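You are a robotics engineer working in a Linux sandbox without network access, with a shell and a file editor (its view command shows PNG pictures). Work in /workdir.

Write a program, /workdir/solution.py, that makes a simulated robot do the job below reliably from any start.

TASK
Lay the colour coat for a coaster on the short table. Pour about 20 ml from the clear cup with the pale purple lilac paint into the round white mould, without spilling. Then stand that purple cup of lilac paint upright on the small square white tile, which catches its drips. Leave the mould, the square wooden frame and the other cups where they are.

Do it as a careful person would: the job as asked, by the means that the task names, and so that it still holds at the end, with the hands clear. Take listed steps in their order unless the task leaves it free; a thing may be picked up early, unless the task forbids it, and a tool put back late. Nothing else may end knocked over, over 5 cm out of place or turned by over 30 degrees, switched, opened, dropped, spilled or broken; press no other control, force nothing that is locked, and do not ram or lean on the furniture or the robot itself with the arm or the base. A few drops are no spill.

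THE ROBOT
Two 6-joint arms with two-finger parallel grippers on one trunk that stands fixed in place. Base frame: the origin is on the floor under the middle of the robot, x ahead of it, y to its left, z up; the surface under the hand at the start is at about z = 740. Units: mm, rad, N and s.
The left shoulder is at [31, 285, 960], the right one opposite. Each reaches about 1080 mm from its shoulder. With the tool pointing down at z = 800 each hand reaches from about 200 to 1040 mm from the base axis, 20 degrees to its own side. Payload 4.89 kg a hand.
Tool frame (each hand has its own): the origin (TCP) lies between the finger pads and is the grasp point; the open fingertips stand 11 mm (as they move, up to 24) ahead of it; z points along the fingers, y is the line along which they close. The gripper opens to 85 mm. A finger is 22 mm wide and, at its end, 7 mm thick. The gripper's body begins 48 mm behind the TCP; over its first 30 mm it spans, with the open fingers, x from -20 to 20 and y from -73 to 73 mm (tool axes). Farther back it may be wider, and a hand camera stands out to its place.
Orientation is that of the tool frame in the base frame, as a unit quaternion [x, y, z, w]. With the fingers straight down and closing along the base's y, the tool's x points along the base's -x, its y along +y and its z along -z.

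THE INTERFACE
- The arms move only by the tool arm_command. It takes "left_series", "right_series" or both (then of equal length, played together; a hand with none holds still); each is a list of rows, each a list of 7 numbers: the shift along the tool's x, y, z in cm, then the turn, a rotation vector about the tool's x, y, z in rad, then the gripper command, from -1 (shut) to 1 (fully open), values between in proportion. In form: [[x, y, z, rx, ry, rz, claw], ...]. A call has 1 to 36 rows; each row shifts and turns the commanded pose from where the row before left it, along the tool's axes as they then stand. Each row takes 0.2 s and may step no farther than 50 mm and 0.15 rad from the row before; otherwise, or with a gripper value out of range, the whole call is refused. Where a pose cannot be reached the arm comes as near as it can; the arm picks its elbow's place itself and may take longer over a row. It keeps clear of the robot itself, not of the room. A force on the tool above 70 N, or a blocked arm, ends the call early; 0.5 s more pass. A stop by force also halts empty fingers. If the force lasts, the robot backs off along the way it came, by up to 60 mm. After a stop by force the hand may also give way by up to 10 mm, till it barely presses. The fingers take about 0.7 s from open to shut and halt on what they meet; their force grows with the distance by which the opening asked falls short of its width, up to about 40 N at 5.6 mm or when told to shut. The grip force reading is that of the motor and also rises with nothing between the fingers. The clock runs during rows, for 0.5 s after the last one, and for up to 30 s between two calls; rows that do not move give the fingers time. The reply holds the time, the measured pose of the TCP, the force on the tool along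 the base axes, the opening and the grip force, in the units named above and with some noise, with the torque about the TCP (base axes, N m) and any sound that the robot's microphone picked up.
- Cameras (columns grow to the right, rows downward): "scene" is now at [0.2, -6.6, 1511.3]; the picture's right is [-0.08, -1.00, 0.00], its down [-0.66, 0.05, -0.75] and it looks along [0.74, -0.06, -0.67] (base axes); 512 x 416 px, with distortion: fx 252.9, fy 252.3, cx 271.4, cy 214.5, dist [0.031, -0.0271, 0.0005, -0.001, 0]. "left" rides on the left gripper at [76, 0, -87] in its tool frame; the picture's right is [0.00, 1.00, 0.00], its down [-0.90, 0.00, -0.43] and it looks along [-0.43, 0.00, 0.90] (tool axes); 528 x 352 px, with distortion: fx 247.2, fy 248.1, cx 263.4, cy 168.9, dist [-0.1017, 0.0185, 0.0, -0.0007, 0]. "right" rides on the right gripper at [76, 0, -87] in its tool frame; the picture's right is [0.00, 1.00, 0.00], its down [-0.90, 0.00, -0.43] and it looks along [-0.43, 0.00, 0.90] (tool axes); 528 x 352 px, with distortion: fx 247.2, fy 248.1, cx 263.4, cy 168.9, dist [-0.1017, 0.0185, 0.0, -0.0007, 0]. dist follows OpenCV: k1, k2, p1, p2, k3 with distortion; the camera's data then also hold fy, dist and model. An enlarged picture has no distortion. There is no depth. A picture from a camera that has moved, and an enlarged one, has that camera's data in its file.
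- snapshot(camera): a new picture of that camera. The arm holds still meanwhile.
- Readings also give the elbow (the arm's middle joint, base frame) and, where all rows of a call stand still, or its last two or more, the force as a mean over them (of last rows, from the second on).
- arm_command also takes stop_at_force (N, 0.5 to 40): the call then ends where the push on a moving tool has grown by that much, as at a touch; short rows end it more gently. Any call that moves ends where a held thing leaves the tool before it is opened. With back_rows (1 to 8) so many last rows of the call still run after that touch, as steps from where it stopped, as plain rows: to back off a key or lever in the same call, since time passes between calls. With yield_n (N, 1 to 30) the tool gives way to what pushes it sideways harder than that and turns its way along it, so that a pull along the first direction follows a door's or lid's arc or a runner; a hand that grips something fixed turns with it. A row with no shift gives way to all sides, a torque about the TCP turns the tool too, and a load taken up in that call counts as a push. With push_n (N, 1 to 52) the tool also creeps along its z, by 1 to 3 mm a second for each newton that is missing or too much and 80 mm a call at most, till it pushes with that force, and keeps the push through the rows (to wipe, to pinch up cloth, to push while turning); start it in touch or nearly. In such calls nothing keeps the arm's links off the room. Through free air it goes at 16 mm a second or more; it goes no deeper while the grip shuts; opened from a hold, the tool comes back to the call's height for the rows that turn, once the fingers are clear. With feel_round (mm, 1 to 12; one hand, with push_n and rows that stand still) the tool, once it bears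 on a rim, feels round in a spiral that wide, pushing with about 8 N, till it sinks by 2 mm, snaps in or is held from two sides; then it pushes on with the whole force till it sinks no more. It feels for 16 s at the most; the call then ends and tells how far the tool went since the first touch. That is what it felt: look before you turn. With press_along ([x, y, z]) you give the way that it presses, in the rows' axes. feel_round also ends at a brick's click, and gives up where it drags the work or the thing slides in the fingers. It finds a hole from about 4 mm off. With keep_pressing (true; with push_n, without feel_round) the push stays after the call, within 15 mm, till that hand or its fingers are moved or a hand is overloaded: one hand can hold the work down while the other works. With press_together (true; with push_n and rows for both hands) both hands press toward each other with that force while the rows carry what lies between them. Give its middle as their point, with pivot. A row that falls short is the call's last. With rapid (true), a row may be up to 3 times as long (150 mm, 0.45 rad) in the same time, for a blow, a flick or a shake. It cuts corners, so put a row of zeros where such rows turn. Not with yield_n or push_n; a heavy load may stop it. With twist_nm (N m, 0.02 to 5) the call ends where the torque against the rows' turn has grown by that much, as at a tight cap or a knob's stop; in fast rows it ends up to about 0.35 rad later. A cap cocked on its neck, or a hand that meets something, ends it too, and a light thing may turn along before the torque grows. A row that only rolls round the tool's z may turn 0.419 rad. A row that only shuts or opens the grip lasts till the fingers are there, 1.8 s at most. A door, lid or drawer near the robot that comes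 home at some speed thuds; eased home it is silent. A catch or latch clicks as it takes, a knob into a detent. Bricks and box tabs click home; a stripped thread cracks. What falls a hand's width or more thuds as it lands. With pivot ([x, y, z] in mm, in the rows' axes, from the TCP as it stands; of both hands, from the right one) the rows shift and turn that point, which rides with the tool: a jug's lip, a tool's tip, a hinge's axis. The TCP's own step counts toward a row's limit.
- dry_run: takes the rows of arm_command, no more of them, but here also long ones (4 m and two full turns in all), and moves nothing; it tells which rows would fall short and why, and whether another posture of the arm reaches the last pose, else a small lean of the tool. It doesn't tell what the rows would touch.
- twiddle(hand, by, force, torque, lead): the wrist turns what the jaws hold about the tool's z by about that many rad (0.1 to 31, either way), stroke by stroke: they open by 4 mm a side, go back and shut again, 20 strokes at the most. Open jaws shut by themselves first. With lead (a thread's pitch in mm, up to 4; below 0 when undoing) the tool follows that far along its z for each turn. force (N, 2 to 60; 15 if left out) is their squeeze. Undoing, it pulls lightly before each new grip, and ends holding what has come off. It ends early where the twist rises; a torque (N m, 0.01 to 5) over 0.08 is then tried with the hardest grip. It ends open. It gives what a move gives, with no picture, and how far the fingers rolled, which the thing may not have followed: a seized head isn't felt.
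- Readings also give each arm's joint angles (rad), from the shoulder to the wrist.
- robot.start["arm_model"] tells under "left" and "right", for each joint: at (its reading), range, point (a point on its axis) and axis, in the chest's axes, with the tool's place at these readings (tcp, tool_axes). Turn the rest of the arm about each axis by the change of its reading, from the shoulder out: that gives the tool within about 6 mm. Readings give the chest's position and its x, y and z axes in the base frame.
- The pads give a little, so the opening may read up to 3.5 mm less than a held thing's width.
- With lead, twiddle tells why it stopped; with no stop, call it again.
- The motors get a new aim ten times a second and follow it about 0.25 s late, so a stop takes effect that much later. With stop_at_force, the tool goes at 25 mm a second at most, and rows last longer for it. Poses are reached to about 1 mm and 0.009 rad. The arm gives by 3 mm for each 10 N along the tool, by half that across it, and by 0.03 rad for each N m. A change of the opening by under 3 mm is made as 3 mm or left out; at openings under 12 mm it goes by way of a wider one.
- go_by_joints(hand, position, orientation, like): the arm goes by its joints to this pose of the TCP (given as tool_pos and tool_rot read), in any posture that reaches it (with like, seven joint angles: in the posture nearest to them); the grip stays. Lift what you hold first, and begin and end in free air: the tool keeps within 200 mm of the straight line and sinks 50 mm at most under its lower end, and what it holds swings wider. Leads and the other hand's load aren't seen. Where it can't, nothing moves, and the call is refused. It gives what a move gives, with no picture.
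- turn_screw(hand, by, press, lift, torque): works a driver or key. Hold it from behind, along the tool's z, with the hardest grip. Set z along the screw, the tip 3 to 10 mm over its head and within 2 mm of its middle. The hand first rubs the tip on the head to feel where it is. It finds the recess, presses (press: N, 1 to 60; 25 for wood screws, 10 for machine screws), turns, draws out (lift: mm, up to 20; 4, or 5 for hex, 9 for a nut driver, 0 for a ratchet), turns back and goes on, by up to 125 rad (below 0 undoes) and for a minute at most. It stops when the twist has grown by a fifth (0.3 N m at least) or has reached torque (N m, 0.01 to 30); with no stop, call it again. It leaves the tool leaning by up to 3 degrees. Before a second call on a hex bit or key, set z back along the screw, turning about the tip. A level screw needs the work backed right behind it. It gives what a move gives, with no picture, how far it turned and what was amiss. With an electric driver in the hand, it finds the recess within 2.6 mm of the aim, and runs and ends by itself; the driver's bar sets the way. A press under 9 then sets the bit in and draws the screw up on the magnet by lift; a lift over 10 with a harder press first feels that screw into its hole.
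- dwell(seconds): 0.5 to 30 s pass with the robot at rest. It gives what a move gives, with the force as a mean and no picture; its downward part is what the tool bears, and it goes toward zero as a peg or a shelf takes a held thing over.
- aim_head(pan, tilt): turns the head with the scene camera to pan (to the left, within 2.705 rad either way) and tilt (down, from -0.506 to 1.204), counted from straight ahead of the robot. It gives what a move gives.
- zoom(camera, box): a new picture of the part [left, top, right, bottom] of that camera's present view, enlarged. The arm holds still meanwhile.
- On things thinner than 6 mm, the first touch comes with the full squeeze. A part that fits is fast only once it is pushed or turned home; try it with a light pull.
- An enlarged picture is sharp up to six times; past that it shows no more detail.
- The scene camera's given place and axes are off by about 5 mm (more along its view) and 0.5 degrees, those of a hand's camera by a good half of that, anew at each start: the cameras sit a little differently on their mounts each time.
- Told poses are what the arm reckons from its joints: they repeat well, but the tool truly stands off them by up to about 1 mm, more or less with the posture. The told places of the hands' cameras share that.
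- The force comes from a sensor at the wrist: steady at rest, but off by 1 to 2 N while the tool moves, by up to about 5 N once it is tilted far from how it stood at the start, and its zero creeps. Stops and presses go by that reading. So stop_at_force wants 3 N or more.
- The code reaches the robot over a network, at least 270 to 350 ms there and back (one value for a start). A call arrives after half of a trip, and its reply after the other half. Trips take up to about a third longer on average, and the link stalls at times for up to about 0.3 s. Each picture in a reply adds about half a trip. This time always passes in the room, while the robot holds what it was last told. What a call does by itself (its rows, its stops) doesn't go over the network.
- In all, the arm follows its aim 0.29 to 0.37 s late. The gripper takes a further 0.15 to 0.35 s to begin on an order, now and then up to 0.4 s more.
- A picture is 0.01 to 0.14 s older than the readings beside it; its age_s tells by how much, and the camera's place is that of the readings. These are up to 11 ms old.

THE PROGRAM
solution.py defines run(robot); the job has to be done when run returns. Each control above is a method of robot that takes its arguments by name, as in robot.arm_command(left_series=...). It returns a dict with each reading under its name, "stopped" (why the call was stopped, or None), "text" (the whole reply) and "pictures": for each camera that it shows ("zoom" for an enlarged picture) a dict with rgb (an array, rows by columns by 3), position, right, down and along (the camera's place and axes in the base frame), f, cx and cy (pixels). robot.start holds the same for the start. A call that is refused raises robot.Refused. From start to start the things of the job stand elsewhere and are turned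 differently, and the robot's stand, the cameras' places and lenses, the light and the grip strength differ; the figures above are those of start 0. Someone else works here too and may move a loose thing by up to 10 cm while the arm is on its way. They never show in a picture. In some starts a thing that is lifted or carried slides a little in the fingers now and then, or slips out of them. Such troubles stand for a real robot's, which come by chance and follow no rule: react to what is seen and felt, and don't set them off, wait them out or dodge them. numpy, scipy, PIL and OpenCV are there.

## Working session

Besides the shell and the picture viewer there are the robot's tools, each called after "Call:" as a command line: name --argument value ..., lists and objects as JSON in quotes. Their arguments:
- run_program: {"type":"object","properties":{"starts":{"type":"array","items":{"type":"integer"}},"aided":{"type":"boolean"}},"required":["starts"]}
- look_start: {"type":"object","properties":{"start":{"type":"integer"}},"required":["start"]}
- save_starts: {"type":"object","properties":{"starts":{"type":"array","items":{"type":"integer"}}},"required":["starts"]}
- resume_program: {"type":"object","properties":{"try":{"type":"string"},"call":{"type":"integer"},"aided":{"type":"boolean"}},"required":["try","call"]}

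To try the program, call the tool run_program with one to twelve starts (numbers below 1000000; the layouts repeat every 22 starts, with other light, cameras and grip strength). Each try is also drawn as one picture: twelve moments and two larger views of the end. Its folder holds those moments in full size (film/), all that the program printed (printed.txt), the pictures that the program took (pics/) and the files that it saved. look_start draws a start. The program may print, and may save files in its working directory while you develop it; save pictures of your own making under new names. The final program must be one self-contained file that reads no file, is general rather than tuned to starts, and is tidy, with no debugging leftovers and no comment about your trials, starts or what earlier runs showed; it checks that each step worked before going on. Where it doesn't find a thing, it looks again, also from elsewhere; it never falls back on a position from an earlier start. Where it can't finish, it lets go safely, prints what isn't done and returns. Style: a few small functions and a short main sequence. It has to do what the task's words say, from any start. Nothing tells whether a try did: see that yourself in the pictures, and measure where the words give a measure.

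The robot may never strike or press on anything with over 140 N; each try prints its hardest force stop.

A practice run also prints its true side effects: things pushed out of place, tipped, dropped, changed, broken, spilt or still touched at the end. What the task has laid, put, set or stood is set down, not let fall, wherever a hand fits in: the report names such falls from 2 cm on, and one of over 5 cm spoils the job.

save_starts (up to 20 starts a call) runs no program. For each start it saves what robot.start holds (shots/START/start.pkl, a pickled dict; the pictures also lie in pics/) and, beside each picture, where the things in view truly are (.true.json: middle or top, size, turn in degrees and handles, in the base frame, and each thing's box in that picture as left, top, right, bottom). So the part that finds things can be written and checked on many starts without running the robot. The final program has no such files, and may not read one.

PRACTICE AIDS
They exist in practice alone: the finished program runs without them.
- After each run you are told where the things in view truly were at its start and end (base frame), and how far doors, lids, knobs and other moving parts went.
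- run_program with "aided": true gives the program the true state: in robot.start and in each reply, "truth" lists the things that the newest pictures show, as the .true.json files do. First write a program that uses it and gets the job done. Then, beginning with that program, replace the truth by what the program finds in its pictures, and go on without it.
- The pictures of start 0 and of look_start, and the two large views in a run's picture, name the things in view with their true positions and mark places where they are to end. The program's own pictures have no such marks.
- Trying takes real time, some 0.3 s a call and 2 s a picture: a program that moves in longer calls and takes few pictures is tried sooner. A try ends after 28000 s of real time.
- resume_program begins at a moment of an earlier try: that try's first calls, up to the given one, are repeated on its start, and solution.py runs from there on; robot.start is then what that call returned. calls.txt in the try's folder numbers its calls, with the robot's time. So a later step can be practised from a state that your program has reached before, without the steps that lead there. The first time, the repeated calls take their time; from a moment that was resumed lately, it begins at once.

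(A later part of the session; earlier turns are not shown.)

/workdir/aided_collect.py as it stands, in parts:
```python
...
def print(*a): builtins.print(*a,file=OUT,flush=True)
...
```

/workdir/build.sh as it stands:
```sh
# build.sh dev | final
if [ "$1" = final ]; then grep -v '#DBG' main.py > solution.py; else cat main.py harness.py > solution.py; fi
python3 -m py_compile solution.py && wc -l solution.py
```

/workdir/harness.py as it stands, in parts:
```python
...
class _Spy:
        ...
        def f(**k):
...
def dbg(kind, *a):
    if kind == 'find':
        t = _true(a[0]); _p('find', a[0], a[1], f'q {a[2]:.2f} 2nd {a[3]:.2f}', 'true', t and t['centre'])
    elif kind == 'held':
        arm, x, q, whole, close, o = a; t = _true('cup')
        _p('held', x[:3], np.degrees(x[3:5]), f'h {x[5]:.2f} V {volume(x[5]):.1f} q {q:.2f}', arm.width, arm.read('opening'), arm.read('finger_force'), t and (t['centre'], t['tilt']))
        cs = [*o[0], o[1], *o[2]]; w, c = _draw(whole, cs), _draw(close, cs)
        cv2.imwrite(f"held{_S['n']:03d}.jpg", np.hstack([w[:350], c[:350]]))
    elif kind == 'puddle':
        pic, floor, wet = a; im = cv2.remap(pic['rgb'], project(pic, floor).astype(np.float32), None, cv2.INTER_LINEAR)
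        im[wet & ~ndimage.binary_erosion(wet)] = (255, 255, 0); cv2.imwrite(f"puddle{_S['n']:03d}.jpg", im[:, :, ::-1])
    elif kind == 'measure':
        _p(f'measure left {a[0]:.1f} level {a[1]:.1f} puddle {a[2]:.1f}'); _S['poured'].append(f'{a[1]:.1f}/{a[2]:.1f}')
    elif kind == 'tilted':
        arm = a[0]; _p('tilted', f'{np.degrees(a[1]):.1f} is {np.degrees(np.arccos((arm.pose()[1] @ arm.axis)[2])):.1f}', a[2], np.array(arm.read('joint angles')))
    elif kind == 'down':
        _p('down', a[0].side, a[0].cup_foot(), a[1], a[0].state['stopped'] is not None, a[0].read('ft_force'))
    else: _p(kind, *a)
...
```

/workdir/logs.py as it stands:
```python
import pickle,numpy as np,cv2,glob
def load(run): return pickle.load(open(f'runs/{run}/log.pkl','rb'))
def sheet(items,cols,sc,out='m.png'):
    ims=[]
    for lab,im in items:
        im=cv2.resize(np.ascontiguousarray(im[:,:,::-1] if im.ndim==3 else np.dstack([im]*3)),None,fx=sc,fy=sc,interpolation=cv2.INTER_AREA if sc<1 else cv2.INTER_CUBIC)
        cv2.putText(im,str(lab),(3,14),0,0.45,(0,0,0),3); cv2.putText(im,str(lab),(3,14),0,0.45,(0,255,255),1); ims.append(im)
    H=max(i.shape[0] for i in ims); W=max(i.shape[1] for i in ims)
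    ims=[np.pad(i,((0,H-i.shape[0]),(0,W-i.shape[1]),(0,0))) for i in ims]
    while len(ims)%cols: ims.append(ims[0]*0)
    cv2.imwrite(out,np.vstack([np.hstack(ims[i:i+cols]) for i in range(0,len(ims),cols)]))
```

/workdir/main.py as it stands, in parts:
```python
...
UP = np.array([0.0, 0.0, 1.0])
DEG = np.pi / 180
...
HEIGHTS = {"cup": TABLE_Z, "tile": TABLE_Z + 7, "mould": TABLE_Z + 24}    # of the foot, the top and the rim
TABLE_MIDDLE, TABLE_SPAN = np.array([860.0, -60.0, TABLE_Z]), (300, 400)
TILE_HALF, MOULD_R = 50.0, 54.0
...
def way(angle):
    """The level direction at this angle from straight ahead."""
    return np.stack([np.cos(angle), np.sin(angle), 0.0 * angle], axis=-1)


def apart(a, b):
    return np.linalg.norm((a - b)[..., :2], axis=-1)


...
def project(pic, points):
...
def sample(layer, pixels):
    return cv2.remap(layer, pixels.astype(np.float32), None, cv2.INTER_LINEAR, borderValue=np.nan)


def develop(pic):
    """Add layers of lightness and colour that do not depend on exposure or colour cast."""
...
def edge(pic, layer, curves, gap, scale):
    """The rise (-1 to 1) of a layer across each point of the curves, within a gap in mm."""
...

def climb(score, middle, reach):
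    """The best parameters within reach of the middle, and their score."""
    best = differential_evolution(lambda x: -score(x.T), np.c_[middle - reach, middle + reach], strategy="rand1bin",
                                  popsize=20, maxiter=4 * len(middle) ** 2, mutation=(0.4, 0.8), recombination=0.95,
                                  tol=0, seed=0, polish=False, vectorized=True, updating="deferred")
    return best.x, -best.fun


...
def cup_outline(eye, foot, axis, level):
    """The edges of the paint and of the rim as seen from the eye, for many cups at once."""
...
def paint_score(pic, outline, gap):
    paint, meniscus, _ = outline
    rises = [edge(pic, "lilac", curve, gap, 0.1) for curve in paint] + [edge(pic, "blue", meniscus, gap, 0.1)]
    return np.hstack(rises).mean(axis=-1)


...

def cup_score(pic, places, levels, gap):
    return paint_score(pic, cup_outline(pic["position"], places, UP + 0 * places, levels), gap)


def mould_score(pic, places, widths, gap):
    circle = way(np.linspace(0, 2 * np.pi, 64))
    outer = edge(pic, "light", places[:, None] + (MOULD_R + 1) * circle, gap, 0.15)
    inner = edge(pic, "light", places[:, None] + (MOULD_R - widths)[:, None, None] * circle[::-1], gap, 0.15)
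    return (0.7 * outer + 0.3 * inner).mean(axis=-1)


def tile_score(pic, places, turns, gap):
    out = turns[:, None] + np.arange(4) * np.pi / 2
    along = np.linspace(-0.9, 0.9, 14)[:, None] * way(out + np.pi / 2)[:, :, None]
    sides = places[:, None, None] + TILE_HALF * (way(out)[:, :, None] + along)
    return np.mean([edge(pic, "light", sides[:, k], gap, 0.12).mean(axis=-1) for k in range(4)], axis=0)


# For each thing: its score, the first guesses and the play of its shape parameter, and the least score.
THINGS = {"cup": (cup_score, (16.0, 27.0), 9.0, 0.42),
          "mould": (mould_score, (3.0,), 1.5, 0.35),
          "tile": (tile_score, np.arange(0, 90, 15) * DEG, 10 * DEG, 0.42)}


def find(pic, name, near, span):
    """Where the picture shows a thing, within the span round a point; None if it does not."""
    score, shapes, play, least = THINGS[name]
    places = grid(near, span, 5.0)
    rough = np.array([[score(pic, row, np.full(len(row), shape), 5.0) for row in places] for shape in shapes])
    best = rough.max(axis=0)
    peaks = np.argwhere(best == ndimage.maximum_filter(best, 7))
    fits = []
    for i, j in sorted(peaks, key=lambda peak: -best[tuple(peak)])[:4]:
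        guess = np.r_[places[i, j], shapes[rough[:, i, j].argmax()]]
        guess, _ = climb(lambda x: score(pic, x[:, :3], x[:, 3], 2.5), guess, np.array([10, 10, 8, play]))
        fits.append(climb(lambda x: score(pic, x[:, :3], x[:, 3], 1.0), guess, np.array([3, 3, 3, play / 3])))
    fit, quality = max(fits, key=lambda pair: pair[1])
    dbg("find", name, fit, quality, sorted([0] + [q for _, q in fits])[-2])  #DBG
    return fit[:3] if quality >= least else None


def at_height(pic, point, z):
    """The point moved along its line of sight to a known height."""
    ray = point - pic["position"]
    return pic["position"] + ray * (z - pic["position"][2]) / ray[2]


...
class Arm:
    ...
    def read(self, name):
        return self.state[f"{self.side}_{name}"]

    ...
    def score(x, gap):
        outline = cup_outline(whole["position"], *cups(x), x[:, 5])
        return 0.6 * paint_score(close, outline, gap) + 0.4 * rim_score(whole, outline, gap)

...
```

View /workdir/m.png

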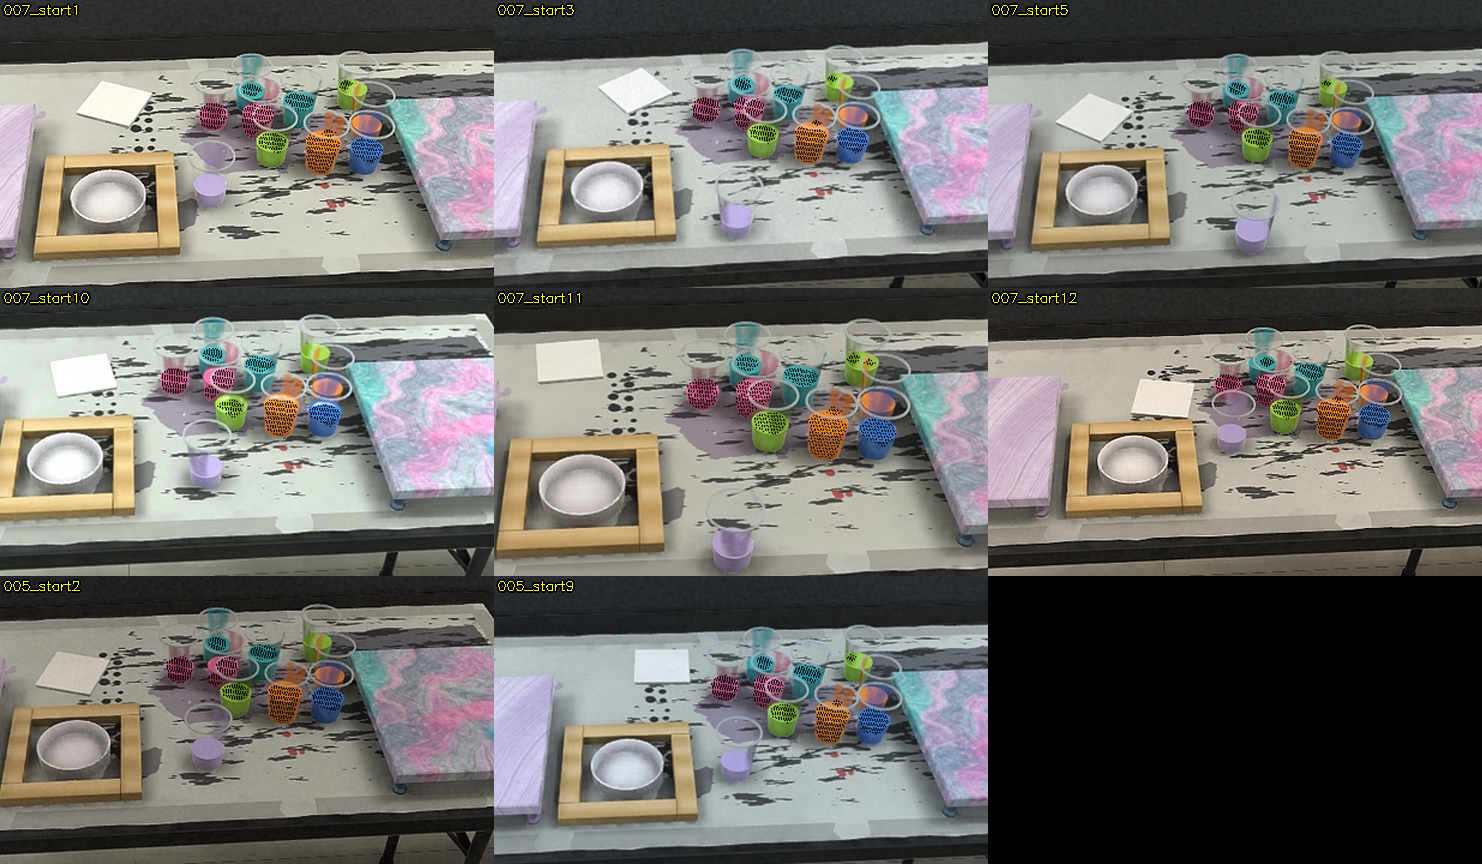

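Call:
run_program --starts '[4,9]' --aided true

```text
start 4: the program ran to its end; ended at 369 s after 135 calls; force stops 0; side effects: none; picture: runs/008_start4/film.png
truly, at the start (base frame, mm): paint cup middle [709.0, -182.0, 783.0], turned -161.0 degrees; coaster mold middle [770.0, 115.0, 752.0], turned -90.0 degrees; ceramic tile middle [1010.0, 100.0, 743.0], turned -111.0 degrees; paint cup middle [838.0, -281.0, 783.0], turned 9.0 degrees; paint cup middle [842.0, -213.0, 783.0], turned -25.0 degrees; paint cup middle [864.0, -139.0, 783.0], turned -141.0 degrees; paint cup middle [913.0, -302.0, 783.0], turned 83.0 degrees; painting on push pins middle [799.0, -486.0, 764.0], turned -90.0 degrees; paint cup middle [956.0, -196.0, 783.0], turned -105.0 degrees; paint cup middle [933.0, -126.0, 783.0], turned -38.0 degrees; painting on push pins middle [818.0, 384.0, 764.0], turned -90.0 degrees; paint cup middle [1000.0, -298.0, 783.0], turned 135.0 degrees; paint cup middle [958.0, -55.0, 783.0], turned -163.0 degrees; paint cup middle [1002.0, -122.0, 783.0], turned 14.0 degrees; unpinned stretcher frame middle [770.0, 115.0, 749.0], turned -90.0 degrees
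truly, at the end (base frame, mm): paint cup middle [713.0, -184.0, 783.0], turned -165.0 degrees; coaster mold middle [770.0, 115.0, 752.0], turned -90.0 degrees; ceramic tile middle [1010.0, 100.0, 743.0], turned -111.0 degrees; painting on push pins middle [799.0, -486.0, 764.0], turned -90.0 degrees; painting on push pins middle [818.0, 384.0, 764.0], turned -90.0 degrees; paint cup middle [838.0, -281.0, 783.0], turned 9.0 degrees
Not done: the cup cannot be made out between the fingers. About 16 ml are in the mould; the cup is not on the tile.
0.1/0.4 14.4/14.9 15.5/14.0 20.4/17.4 18.3/8.9 17.5/17.2 15.4/15.8 15.3/15.5 17.3/15.7

start 9: the program ran to its end; ended at 262 s after 112 calls; force stops 0; side effects: cup lilac tipped; spilled 6 ml or g; cup lilac was dropped, not set down; something was spilt; picture: runs/008_start9/film.png
truly, at the start (base frame, mm): paint cup middle [766.0, -151.0, 783.0], turned -106.0 degrees; coaster mold middle [770.0, 15.0, 752.0], turned -90.0 degrees; ceramic tile middle [1040.0, -49.0, 743.0], turned -92.0 degrees; paint cup middle [838.0, -381.0, 783.0], turned 9.0 degrees; painting on push pins middle [818.0, 284.0, 764.0], turned -90.0 degrees; paint cup middle [842.0, -313.0, 783.0], turned -25.0 degrees; painting on push pins middle [799.0, -586.0, 764.0], turned -90.0 degrees; paint cup middle [913.0, -402.0, 783.0], turned 83.0 degrees; paint cup middle [863.0, -239.0, 783.0], turned -141.0 degrees; paint cup middle [956.0, -296.0, 783.0], turned -105.0 degrees; paint cup middle [933.0, -226.0, 783.0], turned -38.0 degrees; paint cup middle [1000.0, -398.0, 783.0], turned 135.0 degrees; unpinned stretcher frame middle [770.0, 15.0, 749.0], turned -90.0 degrees
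truly, at the end (base frame, mm): paint cup middle [1052.0, -147.0, 767.0], turned -85.0 degrees; coaster mold middle [770.0, 15.0, 752.0], turned -90.0 degrees; ceramic tile middle [1040.0, -49.0, 743.0], turned -92.0 degrees; painting on push pins middle [799.0, -586.0, 764.0], turned -90.0 degrees; paint cup middle [838.0, -381.0, 783.0], turned 9.0 degrees; painting on push pins middle [818.0, 284.0, 764.0], turned -90.0 degrees; paint cup middle [842.0, -313.0, 783.0], turned -25.0 degrees
Not done: could not close in on the cup. About 19 ml are in the mould; the cup is not on the tile.
0.2/0.0 10.1/11.1 19.7/18.1
```

```bash
cd /workdir && cut -c1-190 runs/008_start9/out.txt | head -50; echo; grep -v "find mould" runs/008_start4/out.txt | cut -c1-170
```

```text
[5 6s] find cup [ 763.3 -139.7  750.9   25.1] q 0.72 2nd 0.40 true [766.0, -151.0, 783.0]
[5 6s] find tile [1061.4  -39.5  741.0   -0.0] q 0.92 2nd 0.61 true [1040.0, -49.0, 743.0]
[5 6s] find mould [781.8  25.2 760.4   4.4] q 0.81 2nd 0.29 true [770.0, 15.0, 752.0]
[7 16s] find cup [ 764.1 -152.7  742.1   24.5] q 0.63 2nd 0.21 true [766.0, -151.0, 783.0]
[9 20s] find cup [ 763.0 -152.5  742.6   24.2] q 0.64 2nd 0.00 true [766.0, -151.0, 783.0]
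[11 22s] find cup [ 765.2 -152.3  740.5   24.9] q 0.70 2nd 0.00 true [766.0, -151.0, 783.0]
[16 29s] held [ 1.4 -0.9 -1.0] [ 0.7 -0.5] h 25.17 V 39.8 q 0.57 57.0 59.8 10.6 ([766.0, -152.0, 783.0], 0)
[16 29s] shift [ 0.0  0.0 -0.1]
[19 38s] find mould [768.5  14.0 764.0   2.5] q 0.50 2nd 0.23 true [770.0, 15.0, 752.0]
[22 42s] held [ 1.3 -0.8 -0.7] [ 0.7 -0.1] h 25.05 V 39.6 q 0.59 57.0 59.8 10.6 ([752.0, 26.0, 857.0], 0)
[22 42s] find mould [767.8  13.6 764.8   3.8] q 0.49 2nd 0.00 true [770.0, 15.0, 752.0]
[22 42s] measure left 39.6 level 0.2 puddle 0.0
[29 65s] tilted 75.0 is 74.8 True [ 0.5  1.0  0.0  1.4  3.3  2.2 -1.3]
[32 76s] find mould [770.7  13.9 762.8   1.9] q 0.64 2nd 0.23 true [770.0, 15.0, 752.0]
[35 80s] held [ 1.2 -0.5 -0.6] [ 0.9 -0.6] h 19.55 V 29.7 q 0.48 57.0 59.8 10.2 ([742.0, 15.0, 857.0], 1)
[35 80s] find mould [770.8  14.0 762.8   2.0] q 0.64 2nd 0.00 true [770.0, 15.0, 752.0]
[35 80s] measure left 29.7 level 10.1 puddle 11.1
[42 103s] tilted 77.5 is 77.7 True [ 0.5  1.1  0.0  1.4  3.4  2.2 -1.4]
[45 115s] find mould [770.0  13.9 763.5   2.0] q 0.57 2nd 0.23 true [770.0, 15.0, 752.0]
[48 119s] held [ 1.6 -1.1 -0.6] [ 1.1 -0.1] h 13.90 V 20.1 q 0.51 57.0 59.8 10.2 ([743.0, 15.0, 856.0], 0)
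[48 119s] find mould [769.8  13.8 763.7   2.2] q 0.60 2nd 0.00 true [770.0, 15.0, 752.0]
[48 119s] measure left 20.1 level 19.7 puddle 18.1
[52 131s] find tile [1040.4  -50.0  745.6   -0.0] q 0.56 2nd 0.44 true [1040.0, -49.0, 743.0]
[56 139s] find tile [1066.0 -136.2  753.1    0.0] q 0.51 2nd 0.41 true [1040.0, -49.0, 743.0]
[59 148s] STOPPED stopped in row 7 (right hand): the held thing left the tool; the commanded pose is now the measured one
[69 165s] find cup [1034.4 -139.6  750.0   25.5] q 0.41 2nd 0.39 true [1052.0, -147.0, 767.0]
[69 165s] find tile [1061.3  -39.5  741.0   -0.0] q 0.93 2nd 0.60 true [1040.0, -49.0, 743.0]
[69 165s] find mould [778.0  24.7 763.9   4.4] q 0.86 2nd 0.32 true [770.0, 15.0, 752.0]
[72 172s] find cup [1112.7 -118.4  740.3    4.0] q 0.44 2nd 0.38 true [1052.0, -147.0, 767.0]
[74 180s] find cup [1087.8 -152.3  745.0    9.8] q 0.27 2nd 0.16 true [1052.0, -147.0, 767.0]
[76 184s] find cup [1036.2 -152.4  740.4    4.0] q 0.43 2nd 0.38 true [1052.0, -147.0, 767.0]
[78 188s] find cup [1088.5 -139.8  744.9    9.3] q 0.35 2nd 0.32 true [1052.0, -147.0, 767.0]
[80 192s] find cup [1043.1 -150.3  729.1    7.4] q 0.37 2nd 0.33 true [1052.0, -147.0, 767.0]
[82 196s] find cup [1042.3 -150.6  729.5    4.6] q 0.40 2nd 0.31 true [1052.0, -147.0, 767.0]
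[85 200s] find cup [1052.8 -142.6  736.3    4.0] q 0.49 2nd 0.39 true [1052.0, -147.0, 767.0]
[87 206s] find cup [1081.2 -138.0  742.9   15.5] q 0.33 2nd 0.31 true [1052.0, -147.0, 767.0]
[89 210s] find cup [1044.9 -157.1  734.1    4.0] q 0.40 2nd 0.32 true [1052.0, -147.0, 767.0]
[91 214s] find cup [1049.8 -156.7  729.1    4.0] q 0.44 2nd 0.37 true [1052.0, -147.0, 767.0]
[93 219s] find cup [1087.7 -140.0  745.5    9.3] q 0.35 2nd 0.33 true [1052.0, -147.0, 767.0]
[95 222s] find cup [ 927.3 -223.4  747.9   38.3] q 0.32 2nd 0.32 true [1052.0, -147.0, 767.0]
[97 227s] find cup [1050.6 -154.4  730.7   24.8] q 0.32 2nd 0.30 true [1052.0, -147.0, 767.0]
[100 230s] find cup [1052.9 -143.2  736.3    4.1] q 0.49 2nd 0.40 true [1052.0, -147.0, 767.0]
[102 236s] find cup [1084.7 -138.0  739.9   16.3] q 0.33 2nd 0.29 true [1052.0, -147.0, 767.0]
[104 240s] find cup [1045.3 -157.4  732.7    4.0] q 0.40 2nd 0.33 true [1052.0, -147.0, 767.0]
[106 244s] find cup [1098.3 -140.4  750.4    4.0] q 0.45 2nd 0.41 true [1052.0, -147.0, 767.0]
[108 250s] find cup [1100.1 -148.4  729.4   18.6] q 0.34 2nd 0.13 true [1052.0, -147.0, 767.0]
[110 253s] find cup [1043.1 -146.3  729.6    4.0] q 0.45 2nd 0.39 true [1052.0, -147.0, 767.0]

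[5 6s] find cup [ 704.2 -183.8  745.0   23.1] q 0.64 2nd 0.46 true [709.0, -182.0, 783.0]
[5 6s] find tile [1011.4   94.9  736.8    1.2] q 0.86 2nd 0.59 true [1010.0, 100.0, 743.0]
[7 18s] find cup [ 710.8 -179.4  740.4   23.3] q 0.61 2nd 0.26 true [709.0, -182.0, 783.0]
[9 22s] find cup [ 710.9 -179.2  740.0   23.3] q 0.61 2nd 0.00 true [709.0, -182.0, 783.0]
[11 25s] find cup [ 712.4 -179.6  738.6   23.6] q 0.72 2nd 0.00 true [709.0, -182.0, 783.0]
[16 32s] held [ 4.6  3.7 -2.4] [ 0.6 -0.2] h 23.58 V 36.9 q 0.55 57.0 60.3 8.8 ([711.0, -179.0, 783.0], 0)
[16 32s] shift [ 0.8 -0.1 -3.6]
[22 46s] held [ 1.7  3.7 -0.2] [0.7 0.1] h 23.52 V 36.8 q 0.56 57.0 60.3 8.9 ([736.0, 105.0, 857.0], 1)
[22 46s] measure left 36.8 level 0.1 puddle 0.4
[30 71s] tilted 76.1 is 75.9 True [ 0.4  1.0  0.0  1.6  3.5  2.2 -1.3]
[36 87s] held [2.4 4.3 5.5] [4.0 1.6] h 15.33 V 22.5 q 0.47 54.0 58.8 11.7 ([742.0, 114.0, 862.0], 2)
[36 87s] measure left 22.5 level 14.4 puddle 14.9
[43 109s] tilted 78.6 is 78.2 True [ 0.4  1.0  0.0  1.7  3.6  2.1 -1.4]
[49 125s] held [3.2 2.4 8.6] [0.5 2.7] h 14.64 V 21.4 q 0.44 54.0 58.4 10.6 ([744.0, 112.0, 860.0], 4)
[49 125s] measure left 21.4 level 15.5 puddle 14.0
[56 147s] tilted 78.6 is 78.5 True [ 0.4  1.0  0.0  1.6  3.6  2.2 -1.4]
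[62 163s] held [ 4.3  2.2 10.7] [ 0.0 -0.9] h 11.70 V 16.5 q 0.41 54.0 57.5 9.7 ([744.0, 116.0, 858.0], 2)
[62 163s] measure left 16.5 level 20.4 puddle 17.4
[67 171s] held [ 5.3 -0.1  6.4] [-7.5 -3.4] h 12.98 V 18.6 q 0.35 54.0 57.5 9.3 ([742.0, 115.0, 857.0], 1)
[67 171s] measure left 18.6 level 18.3 puddle 8.9
[72 180s] held [10.1  5.5 14.6] [5.7 2.3] h 13.47 V 19.4 q 0.36 54.0 56.0 6.1 ([739.0, 118.0, 869.0], 12)
[72 180s] measure left 19.4 level 17.5 puddle 17.2
[80 205s] tilted 78.6 is 78.0 True [ 0.3  1.0  0.0  1.7  3.6  2.1 -1.4]
[86 220s] held [17.0  4.2 10.8] [ 5.5 -0.2] h 14.73 V 21.5 q 0.37 51.0 56.0 11.8 ([737.0, 114.0, 858.0], 3)
[86 220s] measure left 21.5 level 15.4 puddle 15.8
[93 243s] tilted 78.6 is 78.4 True [ 0.3  0.9  0.0  1.7  3.6  2.1 -1.4]
[99 258s] held [16.8  3.7 11.1] [ 5.4 -0.4] h 14.80 V 21.6 q 0.36 51.0 56.0 11.5 ([729.0, 113.0, 862.0], 2)
[99 258s] measure left 21.6 level 15.3 puddle 15.5
[106 281s] tilted 80.4 is 80.5 True [ 0.3  0.9  0.0  1.7  3.6  2.1 -1.4]
[112 296s] held [11.5  3.4 15.7] [ 4.0 -0.3] h 13.61 V 19.6 q 0.37 51.0 55.6 11.3 ([731.0, 114.0, 863.0], 3)
[112 296s] measure left 19.6 level 17.3 puddle 15.7
[114 310s] tilted 81.7 is 71.7 False [ 0.3  0.9  0.0  1.7  3.5  2.0 -1.3]
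[120 325s] held [16.5  3.6 16.1] [-6.5 -0.2] h 18.17 V 27.3 q 0.23 51.0 54.0 7.6 ([742.0, 114.0, 864.0], 8)
[123 332s] held [16.5  3.3 16.3] [-6.6 -0.5] h 17.97 V 27.0 q 0.23 51.0 54.0 7.7 ([742.0, 114.0, 864.0], 8)
[126 338s] held [16.8  2.5 16.1] [-6.3 -1.4] h 18.16 V 27.3 q 0.24 51.0 54.0 8.2 ([742.0, 114.0, 864.0], 8)
[130 355s] down left [ 710.7 -179.5  735.2] [ 710.3 -178.7  740.0] False [1.7, -0.5, -0.4]
```

View /workdir/runs/008_start9/film.png

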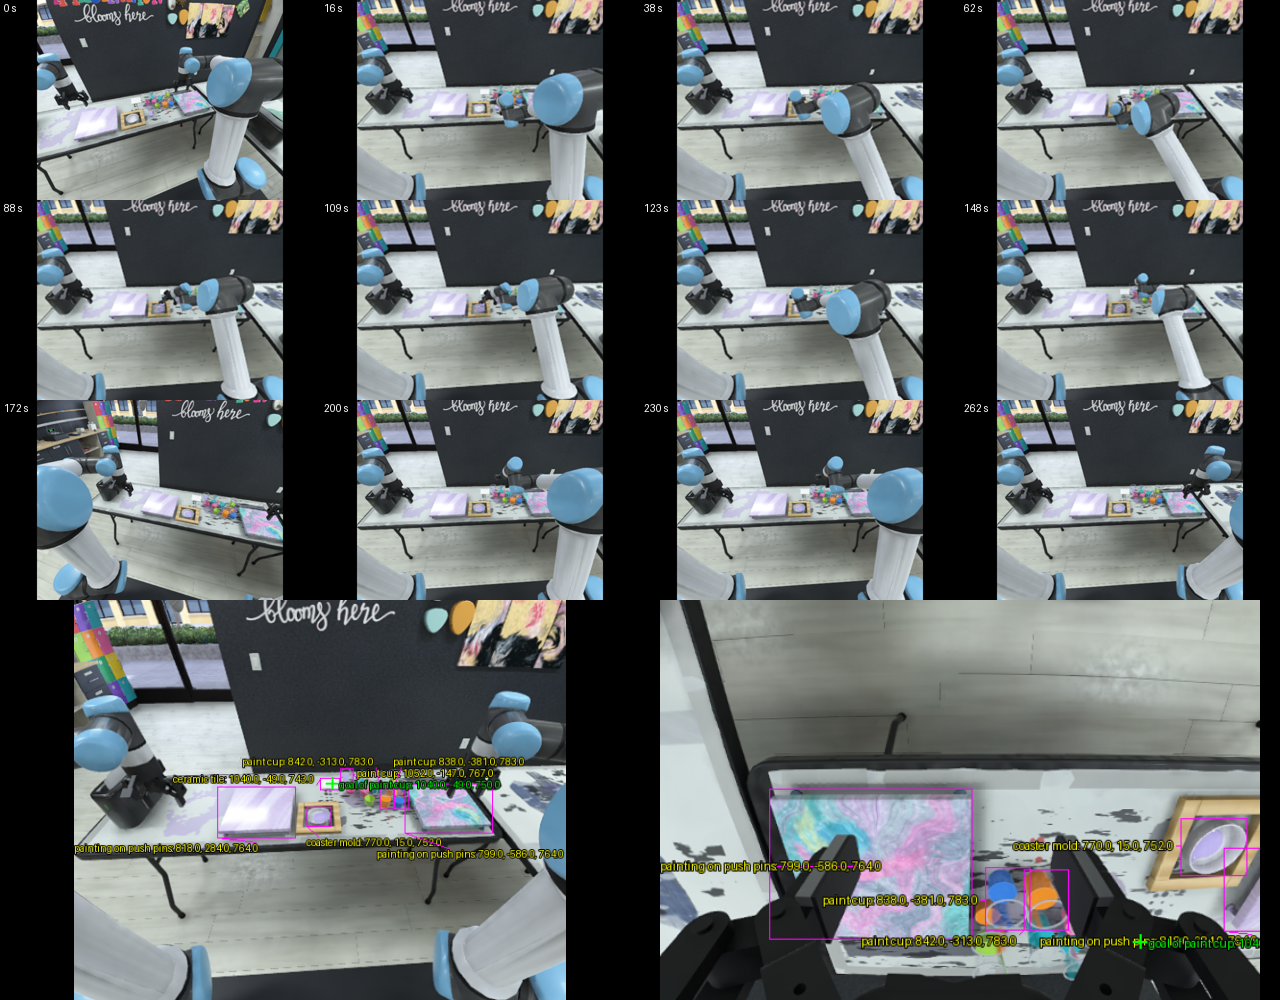

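```bash
cd /workdir && python3 - <<'E'
from logs import *
d=load('008_start9'); print([(g[0],round(g[1]),g[5],g[6]) for g in d['grip'] if 48<g[0]<62])
it=[(e['n'],e['pic']['rgb']) for e in d['log'] if e['n'] in (52,56)]
print([(e['n'],e['pic']['position'],e['truth'][0]) for e in d['log'] if e['n'] in (52,56)])
d=load('008_start4'); last=None
for g in d['grip']:
    if last is None or abs(g[3]-last[3])>0.3 or abs(g[4]-last[4])>1.2: print(f'{g[0]}:{g[1]:.0f}s {g[2][0]} {g[3]}/{g[4]}',end='; ')
    last=g
import glob
it+=[(f[-7:],cv2.imread(f)[:,:528,::-1]) for f in sorted(glob.glob('runs/008_start4/held*'))[::3]]
sheet(it,3,1)
E
sed -n 52,62p runs/008_start9/calls.txt
```

```text
[(49, 123, 59.8, 9.8), (50, 129, 59.8, 9.4), (51, 131, 59.8, 10.2), (53, 135, 59.8, 9.6), (54, 137, 59.8, 10.0), (55, 139, 59.8, 9.9), (57, 143, 59.8, 9.8), (58, 145, 59.8, 10.8), (59, 148, 56.0, 0.2), (60, 149, 56.0, 0.2), (61, 151, 50.8, 0.1)]
[(52, array([873.1, -89.1, 857.1]), {'name': 'paint cup', 'centre': [984.0, -58.0, 828.0], 'size': [66.0, 63.0, 85.0], 'yaw': -91.0, 'tilt': 1, 'foot_top_z': [784.0, 871.0]}), (56, array([858.5, -99.2, 856.2]), {'name': 'paint cup', 'centre': [970.0, -69.0, 828.0], 'size': [66.0, 63.0, 85.0], 'yaw': -91.0, 'tilt': 1, 'foot_top_z': [784.0, 871.0]})]
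1:2s a 85.3/0.0; 12:28s a 63.1/0.0; 13:30s a 61.6/2.5; 14:32s a 60.3/8.8; 23:54s a 59.2/6.0; 24:56s a 58.8/11.5; 44:116s a 58.4/10.4; 58:159s a 58.0/10.0; 60:163s d 57.5/9.7; 68:176s a 56.0/6.5; 74:190s a 56.0/11.9; 101:272s a 55.6/11.2; 114:310s a 54.5/9.4; 116:321s a 54.0/7.7; 131:358s a 85.3/0.0; 52 131.7 s snapshot
53 135.1 s arm_command
54 136.6 s arm_command
55 139.0 s arm_command
56 139.3 s snapshot
57 142.7 s arm_command
58 145.4 s arm_command
59 147.6 s arm_command
60 149.3 s arm_command
61 151.3 s arm_command
62 153.0 s arm_command
```

View /workdir/m.png

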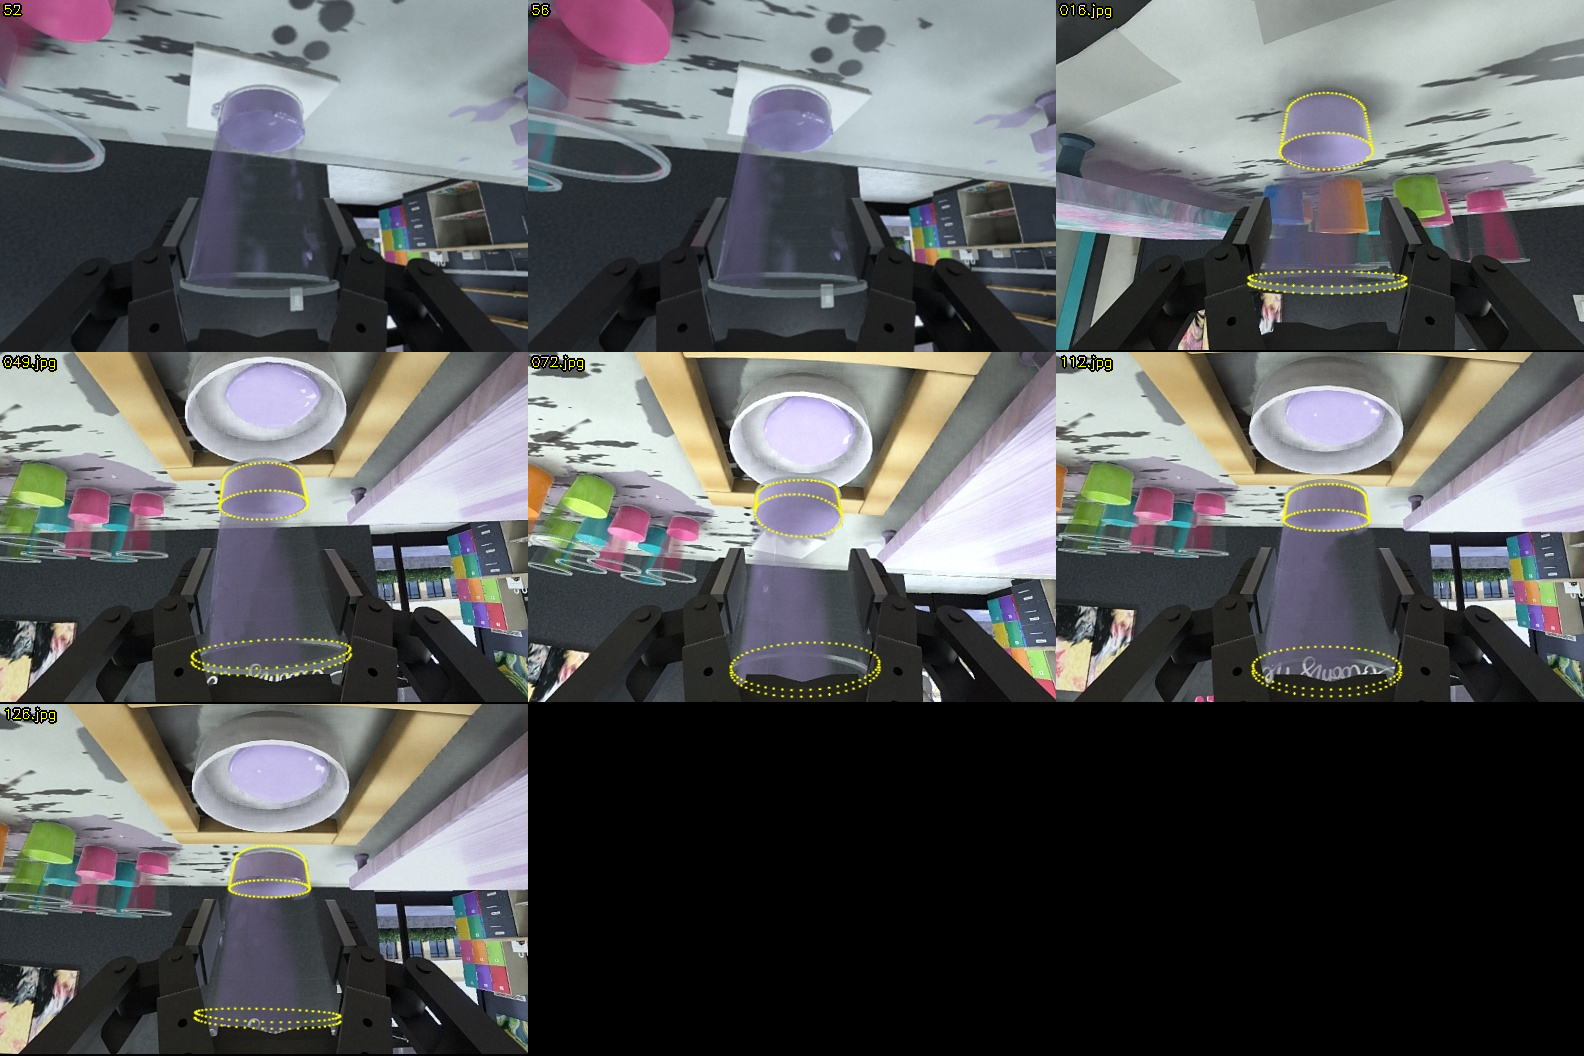

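```bash
cd /workdir && python3 - <<'E'
s=open('main.py').read()
a=s.index('def cup_score'); b=s.index('def find(')
s=s[:a]+'''def cup_score(pic, places, levels, gap):
    outline = cup_outline(pic["position"], places, UP + 0 * places, levels)
    middle = outline[1].mean(axis=1, keepdims=True)
    inside = shade(pic, "lilac", middle + 0.6 * (np.hstack(outline[0])[:, ::5] - middle))
    return paint_score(pic, outline, gap) * np.clip(inside[:, 4] / 0.12, 0, 1)


def mould_score(pic, places, walls, gap):
    circle = way(np.linspace(0, 2 * np.pi, 64))
    outer = edge(pic, "light", places[:, None] + (MOULD_R + 1) * circle, gap, 0.15)
    inner = edge(pic, "light", places[:, None] + (MOULD_R - walls)[:, None, None] * circle[::-1], gap, 0.15)
    return (0.7 * outer + 0.3 * inner).mean(axis=-1)


def tile_score(pic, places, turns, gap):
    out = turns[:, None] + np.arange(4) * np.pi / 2
    along = np.linspace(-0.9, 0.9, 14)[:, None] * way(out + np.pi / 2)[:, :, None]
    sides = TILE_HALF * (way(out)[:, :, None] + along)
    rises = np.hstack([edge(pic, "light", places[:, None] + sides[:, k], gap, 0.12) for k in range(4)])
    border = sides[:, :, 1::3].reshape(len(places), -1, 3)
    inside, outside = (shade(pic, "light", places[:, None] + size * border) for size in (0.7, 1.3))
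    return rises.mean(axis=-1) * np.clip((inside[:, 8] - outside[:, 13]) / 0.06, 0, 1)


# For each thing: its score, the first guesses and the play of its shape parameter, and the least score.
THINGS = {"cup": (cup_score, (17.0, 27.0), 6.0, 0.42),
          "mould": (mould_score, (3.0,), 1.5, 0.38),
          "tile": (tile_score, np.arange(0, 90, 15) * DEG, 10 * DEG, 0.42)}


'''+s[b:]
s=s.replace('''def climb(''','''def shade(pic, layer, points):
    """A layer's values at each row of points, in rising order; nought outside the picture."""
    return np.sort(np.nan_to_num(sample(pic[layer], project(pic, points))), axis=-1)


def climb(''')
s=s.replace('dbg("find", name, fit, quality, sorted([0] + [q for _, q in fits])[-2])','dbg("find", name, fit, quality, fits)')
open('main.py','w').write(s)
h=open('harness.py').read()
h=h.replace("2nd {a[3]:.2f}","2nd {sorted([0] + [q for _, q in a[3]])[-2]:.2f}")
open('harness.py','w').write(h)
E
cat > ev3.py <<'E'
import main; from main import *; from logs import *; import sys,time,glob
from multiprocessing import Pool
D=[]; main.dbg=lambda *a:D.append(a)
K={'cup':'paint cup','mould':'coaster mold','tile':'ceramic tile'}
def tru(e,n): return np.array([t for t in e['truth'] if t['name']==K[n]][0]['centre'])
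CASES=[('survey','cup'),('survey','mould'),('survey','tile'),('pre140','cup'),('pre140_z','cup'),('placed','cup'),('mould','mould'),('level3','mould'),('tile70','tile'),('tile0','tile'),('placed','tile')]
def one(run):
    L={e['tag']:e for e in load(run)}; out=[]
    for tag,n in CASES:
        T=tru(L['placed' if tag=='placed' else 'survey'],n); z=HEIGHTS[n]+7*(tag=='placed' and n=='cup'); pic=develop(L[tag]['pic'])
        find(pic,n,np.r_[TABLE_MIDDLE[:2] if tag=='survey' else T[:2]+[3,2],z],TABLE_SPAN if tag=='survey' else (180,180))
        F=[(apart(at_height(pic,f[:3],z),T),q) for f,q in D[-1][4]]
        out.append(f"{max([0]+[q for d,q in F if d<20]):.2f}/{max([0]+[q for d,q in F if d>=20]):.2f}")
    return f'{run:12s}'+' '.join(out)
print(CASES)
with Pool(2) as p:
    for l in p.imap(one,['007_start1','007_start3','007_start5','007_start10','007_start11','007_start12','005_start2','005_start9']): print(l)
d=load('008_start9')
for e in d['log']:
    for n,ns,T in (('tile',(52,56),[1040,-49,747.]),('cup',(69,72,76,85,106),[1050,-147,740.])):
        if e['n'] in ns: find(develop(e['pic']),n,np.array(T),(130,130)); print(e['n'],n,[(f[:2].round(),round(q,2)) for f,q in D[-1][4]])
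E
time python3 ev3.py
```

```text
[('survey', 'cup'), ('survey', 'mould'), ('survey', 'tile'), ('pre140', 'cup'), ('pre140_z', 'cup'), ('placed', 'cup'), ('mould', 'mould'), ('level3', 'mould'), ('tile70', 'tile'), ('tile0', 'tile'), ('placed', 'tile')]
007_start1  0.72/0.39 0.82/0.30 0.93/0.63 0.61/0.60 0.79/0.46 0.61/0.44 0.54/0.27 0.56/0.24 0.72/0.43 0.77/0.46 0.76/0.36
007_start3  0.69/0.33 0.80/0.27 0.00/0.91 0.58/0.16 0.82/0.18 0.54/0.36 0.52/0.23 0.53/0.23 0.60/0.53 0.55/0.43 0.69/0.50
007_start5  0.69/0.33 0.82/0.30 0.93/0.66 0.67/0.26 0.83/0.21 0.59/0.38 0.53/0.25 0.56/0.22 0.00/0.46 0.71/0.47 0.84/0.45
007_start10 0.67/0.45 0.80/0.28 0.82/0.57 0.55/0.16 0.77/0.20 0.52/0.09 0.52/0.22 0.57/0.20 0.61/0.44 0.00/0.46 0.79/0.44
007_start11 0.66/0.27 0.84/0.29 0.93/0.64 0.60/0.15 0.82/0.18 0.53/0.38 0.51/0.23 0.53/0.21 0.59/0.50 0.63/0.39 0.76/0.42
007_start12 0.64/0.36 0.81/0.28 0.94/0.62 0.51/0.57 0.73/0.53 0.57/0.16 0.55/0.24 0.53/0.21 0.61/0.58 0.69/0.55 0.83/0.54
005_start2  0.71/0.43 0.82/0.27 0.93/0.65 0.62/0.38 0.81/0.38 0.59/0.40 0.54/0.24 0.59/0.25 0.72/0.49 0.77/0.47 0.78/0.41
005_start9  0.73/0.28 0.82/0.29 0.91/0.58 0.60/0.17 0.80/0.17 0.56/0.37 0.53/0.28 0.54/0.15 0.61/0.33 0.54/0.47 0.74/0.34
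52 tile [(array([1037., -121.]), np.float64(0.41)), (array([1059., -133.]), np.float64(0.31)), (array([1063., -125.]), np.float64(0.51)), (array([1040.,  -50.]), np.float64(0.56))]
56 tile [(array([1036., -134.]), np.float64(0.41)), (array([1067., -136.]), np.float64(0.51)), (array([1107., -116.]), np.float64(0.29)), (array([1017., -125.]), np.float64(0.32))]
69 cup [(array([1097., -127.]), np.float64(0.38)), (array([1051., -142.]), np.float64(0.46)), (array([ 908., -114.]), np.float64(0.12)), (array([ 959., -177.]), np.float64(0.12))]
72 cup [(array([1099., -124.]), np.float64(0.35)), (array([1047., -141.]), np.float64(0.41)), (array([ 953., -173.]), np.float64(0.12)), (array([ 945., -128.]), np.float64(0.08))]
76 cup [(array([1090., -150.]), np.float64(0.37)), (array([1043., -148.]), np.float64(0.31)), (array([1009.,  -80.]), np.float64(0.0)), (array([1033.,  -88.]), np.float64(0.0))]
85 cup [(array([1093., -127.]), np.float64(0.39)), (array([1053., -142.]), np.float64(0.44)), (array([ 915., -114.]), np.float64(0.12)), (array([ 948., -173.]), np.float64(0.12))]
106 cup [(array([1093., -143.]), np.float64(0.33)), (array([1048., -157.]), np.float64(0.36)), (array([ 942., -184.]), np.float64(0.07)), (array([ 917., -124.]), np.float64(0.06))]
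real	1m12.948s
user	2m13.502s
sys	0m0.358s
```

```bash
cd /workdir && sed -i 's/inside\[:, 8\] - outside\[:, 13\]/inside[:, 8] - outside[:, 17]/' main.py && python3 ev3.py | cut -c1-220 | head -11; cat > v6.py <<'E'
import main; from main import *; from logs import *
D=[]; main.dbg=lambda *a:D.append(a); it=[]
for run in ('007_start1','007_start12'):
    L={e['tag']:e for e in load(run)}; e=L['pre140']; pic=develop(e['pic']); T=np.array(e['truth'][0]['centre'])
    find(pic,'cup',np.r_[T[:2]+[3,2],740],(180,180)); im=pic['rgb'].copy()
    for f,q in D[-1][4]:
        print(run,T,f.round(),round(q,2)); o=cup_outline(pic['position'],f[None,:3],UP[None],f[3:])
        for u,v in project(pic,np.hstack([*o[0],o[1]])[0]): cv2.circle(im,(int(u),int(v)),0,(255,255,0))
    it+=[(run,im[:220,100:450]),('',(pic['lilac'][:220,100:450]*800).clip(0,255).astype(np.uint8))]
sheet(it,2,2)
E
python3 v6.py
```

```text
[('survey', 'cup'), ('survey', 'mould'), ('survey', 'tile'), ('pre140', 'cup'), ('pre140_z', 'cup'), ('placed', 'cup'), ('mould', 'mould'), ('level3', 'mould'), ('tile70', 'tile'), ('tile0', 'tile'), ('placed', 'tile')]
007_start1  0.72/0.39 0.82/0.30 0.93/0.59 0.61/0.60 0.79/0.46 0.61/0.44 0.54/0.27 0.56/0.24 0.71/0.40 0.76/0.44 0.76/0.21
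007_start3  0.69/0.33 0.80/0.27 0.00/0.91 0.58/0.16 0.82/0.18 0.54/0.36 0.52/0.23 0.53/0.23 0.60/0.51 0.40/0.30 0.57/0.37
007_start5  0.69/0.33 0.82/0.30 0.93/0.66 0.67/0.26 0.83/0.21 0.59/0.38 0.53/0.25 0.56/0.22 0.59/0.47 0.71/0.39 0.84/0.35
007_start10 0.67/0.45 0.80/0.28 0.82/0.57 0.55/0.16 0.77/0.20 0.52/0.09 0.52/0.22 0.57/0.20 0.61/0.44 0.44/0.38 0.79/0.35
007_start11 0.66/0.27 0.84/0.29 0.93/0.64 0.60/0.15 0.82/0.18 0.53/0.38 0.51/0.23 0.53/0.21 0.59/0.48 0.63/0.24 0.67/0.34
007_start12 0.64/0.36 0.81/0.28 0.94/0.62 0.51/0.57 0.73/0.53 0.57/0.16 0.55/0.24 0.53/0.21 0.60/0.57 0.54/0.38 0.83/0.51
005_start2  0.71/0.43 0.82/0.27 0.93/0.52 0.62/0.38 0.81/0.38 0.59/0.40 0.54/0.24 0.59/0.25 0.72/0.36 0.77/0.28 0.78/0.27
005_start9  0.73/0.28 0.82/0.29 0.91/0.62 0.60/0.17 0.80/0.17 0.56/0.37 0.53/0.28 0.54/0.15 0.61/0.28 0.00/0.44 0.63/0.34
52 tile [(array([1037., -122.]), np.float64(0.38)), (array([1069., -128.]), np.float64(0.29)), (array([1041.,  -49.]), np.float64(0.44)), (array([1029.,   31.]), np.float64(0.08))]
56 tile [(array([1051., -137.]), np.float64(0.35)), (array([ 993., -120.]), np.float64(0.21)), (array([1112., -157.]), np.float64(0.22)), (array([1008.,   31.]), np.float64(0.05))]
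007_start1 [780. -85. 783.] [781. -89. 737.  27.] 0.61
007_start1 [780. -85. 783.] [ 910. -166.  748.   24.] 0.6
007_start1 [780. -85. 783.] [ 892. -156.  738.   21.] 0.37
007_start1 [780. -85. 783.] [873. -87. 746.  16.] 0.07
007_start12 [ 871. -145.  783.] [ 868. -141.  745.   23.] 0.51
007_start12 [ 871. -145.  783.] [1045. -256.  733.   25.] 0.57
007_start12 [ 871. -145.  783.] [ 976. -206.  750.   23.] 0.4
007_start12 [ 871. -145.  783.] [ 972. -203.  740.    9.] 0.27
```

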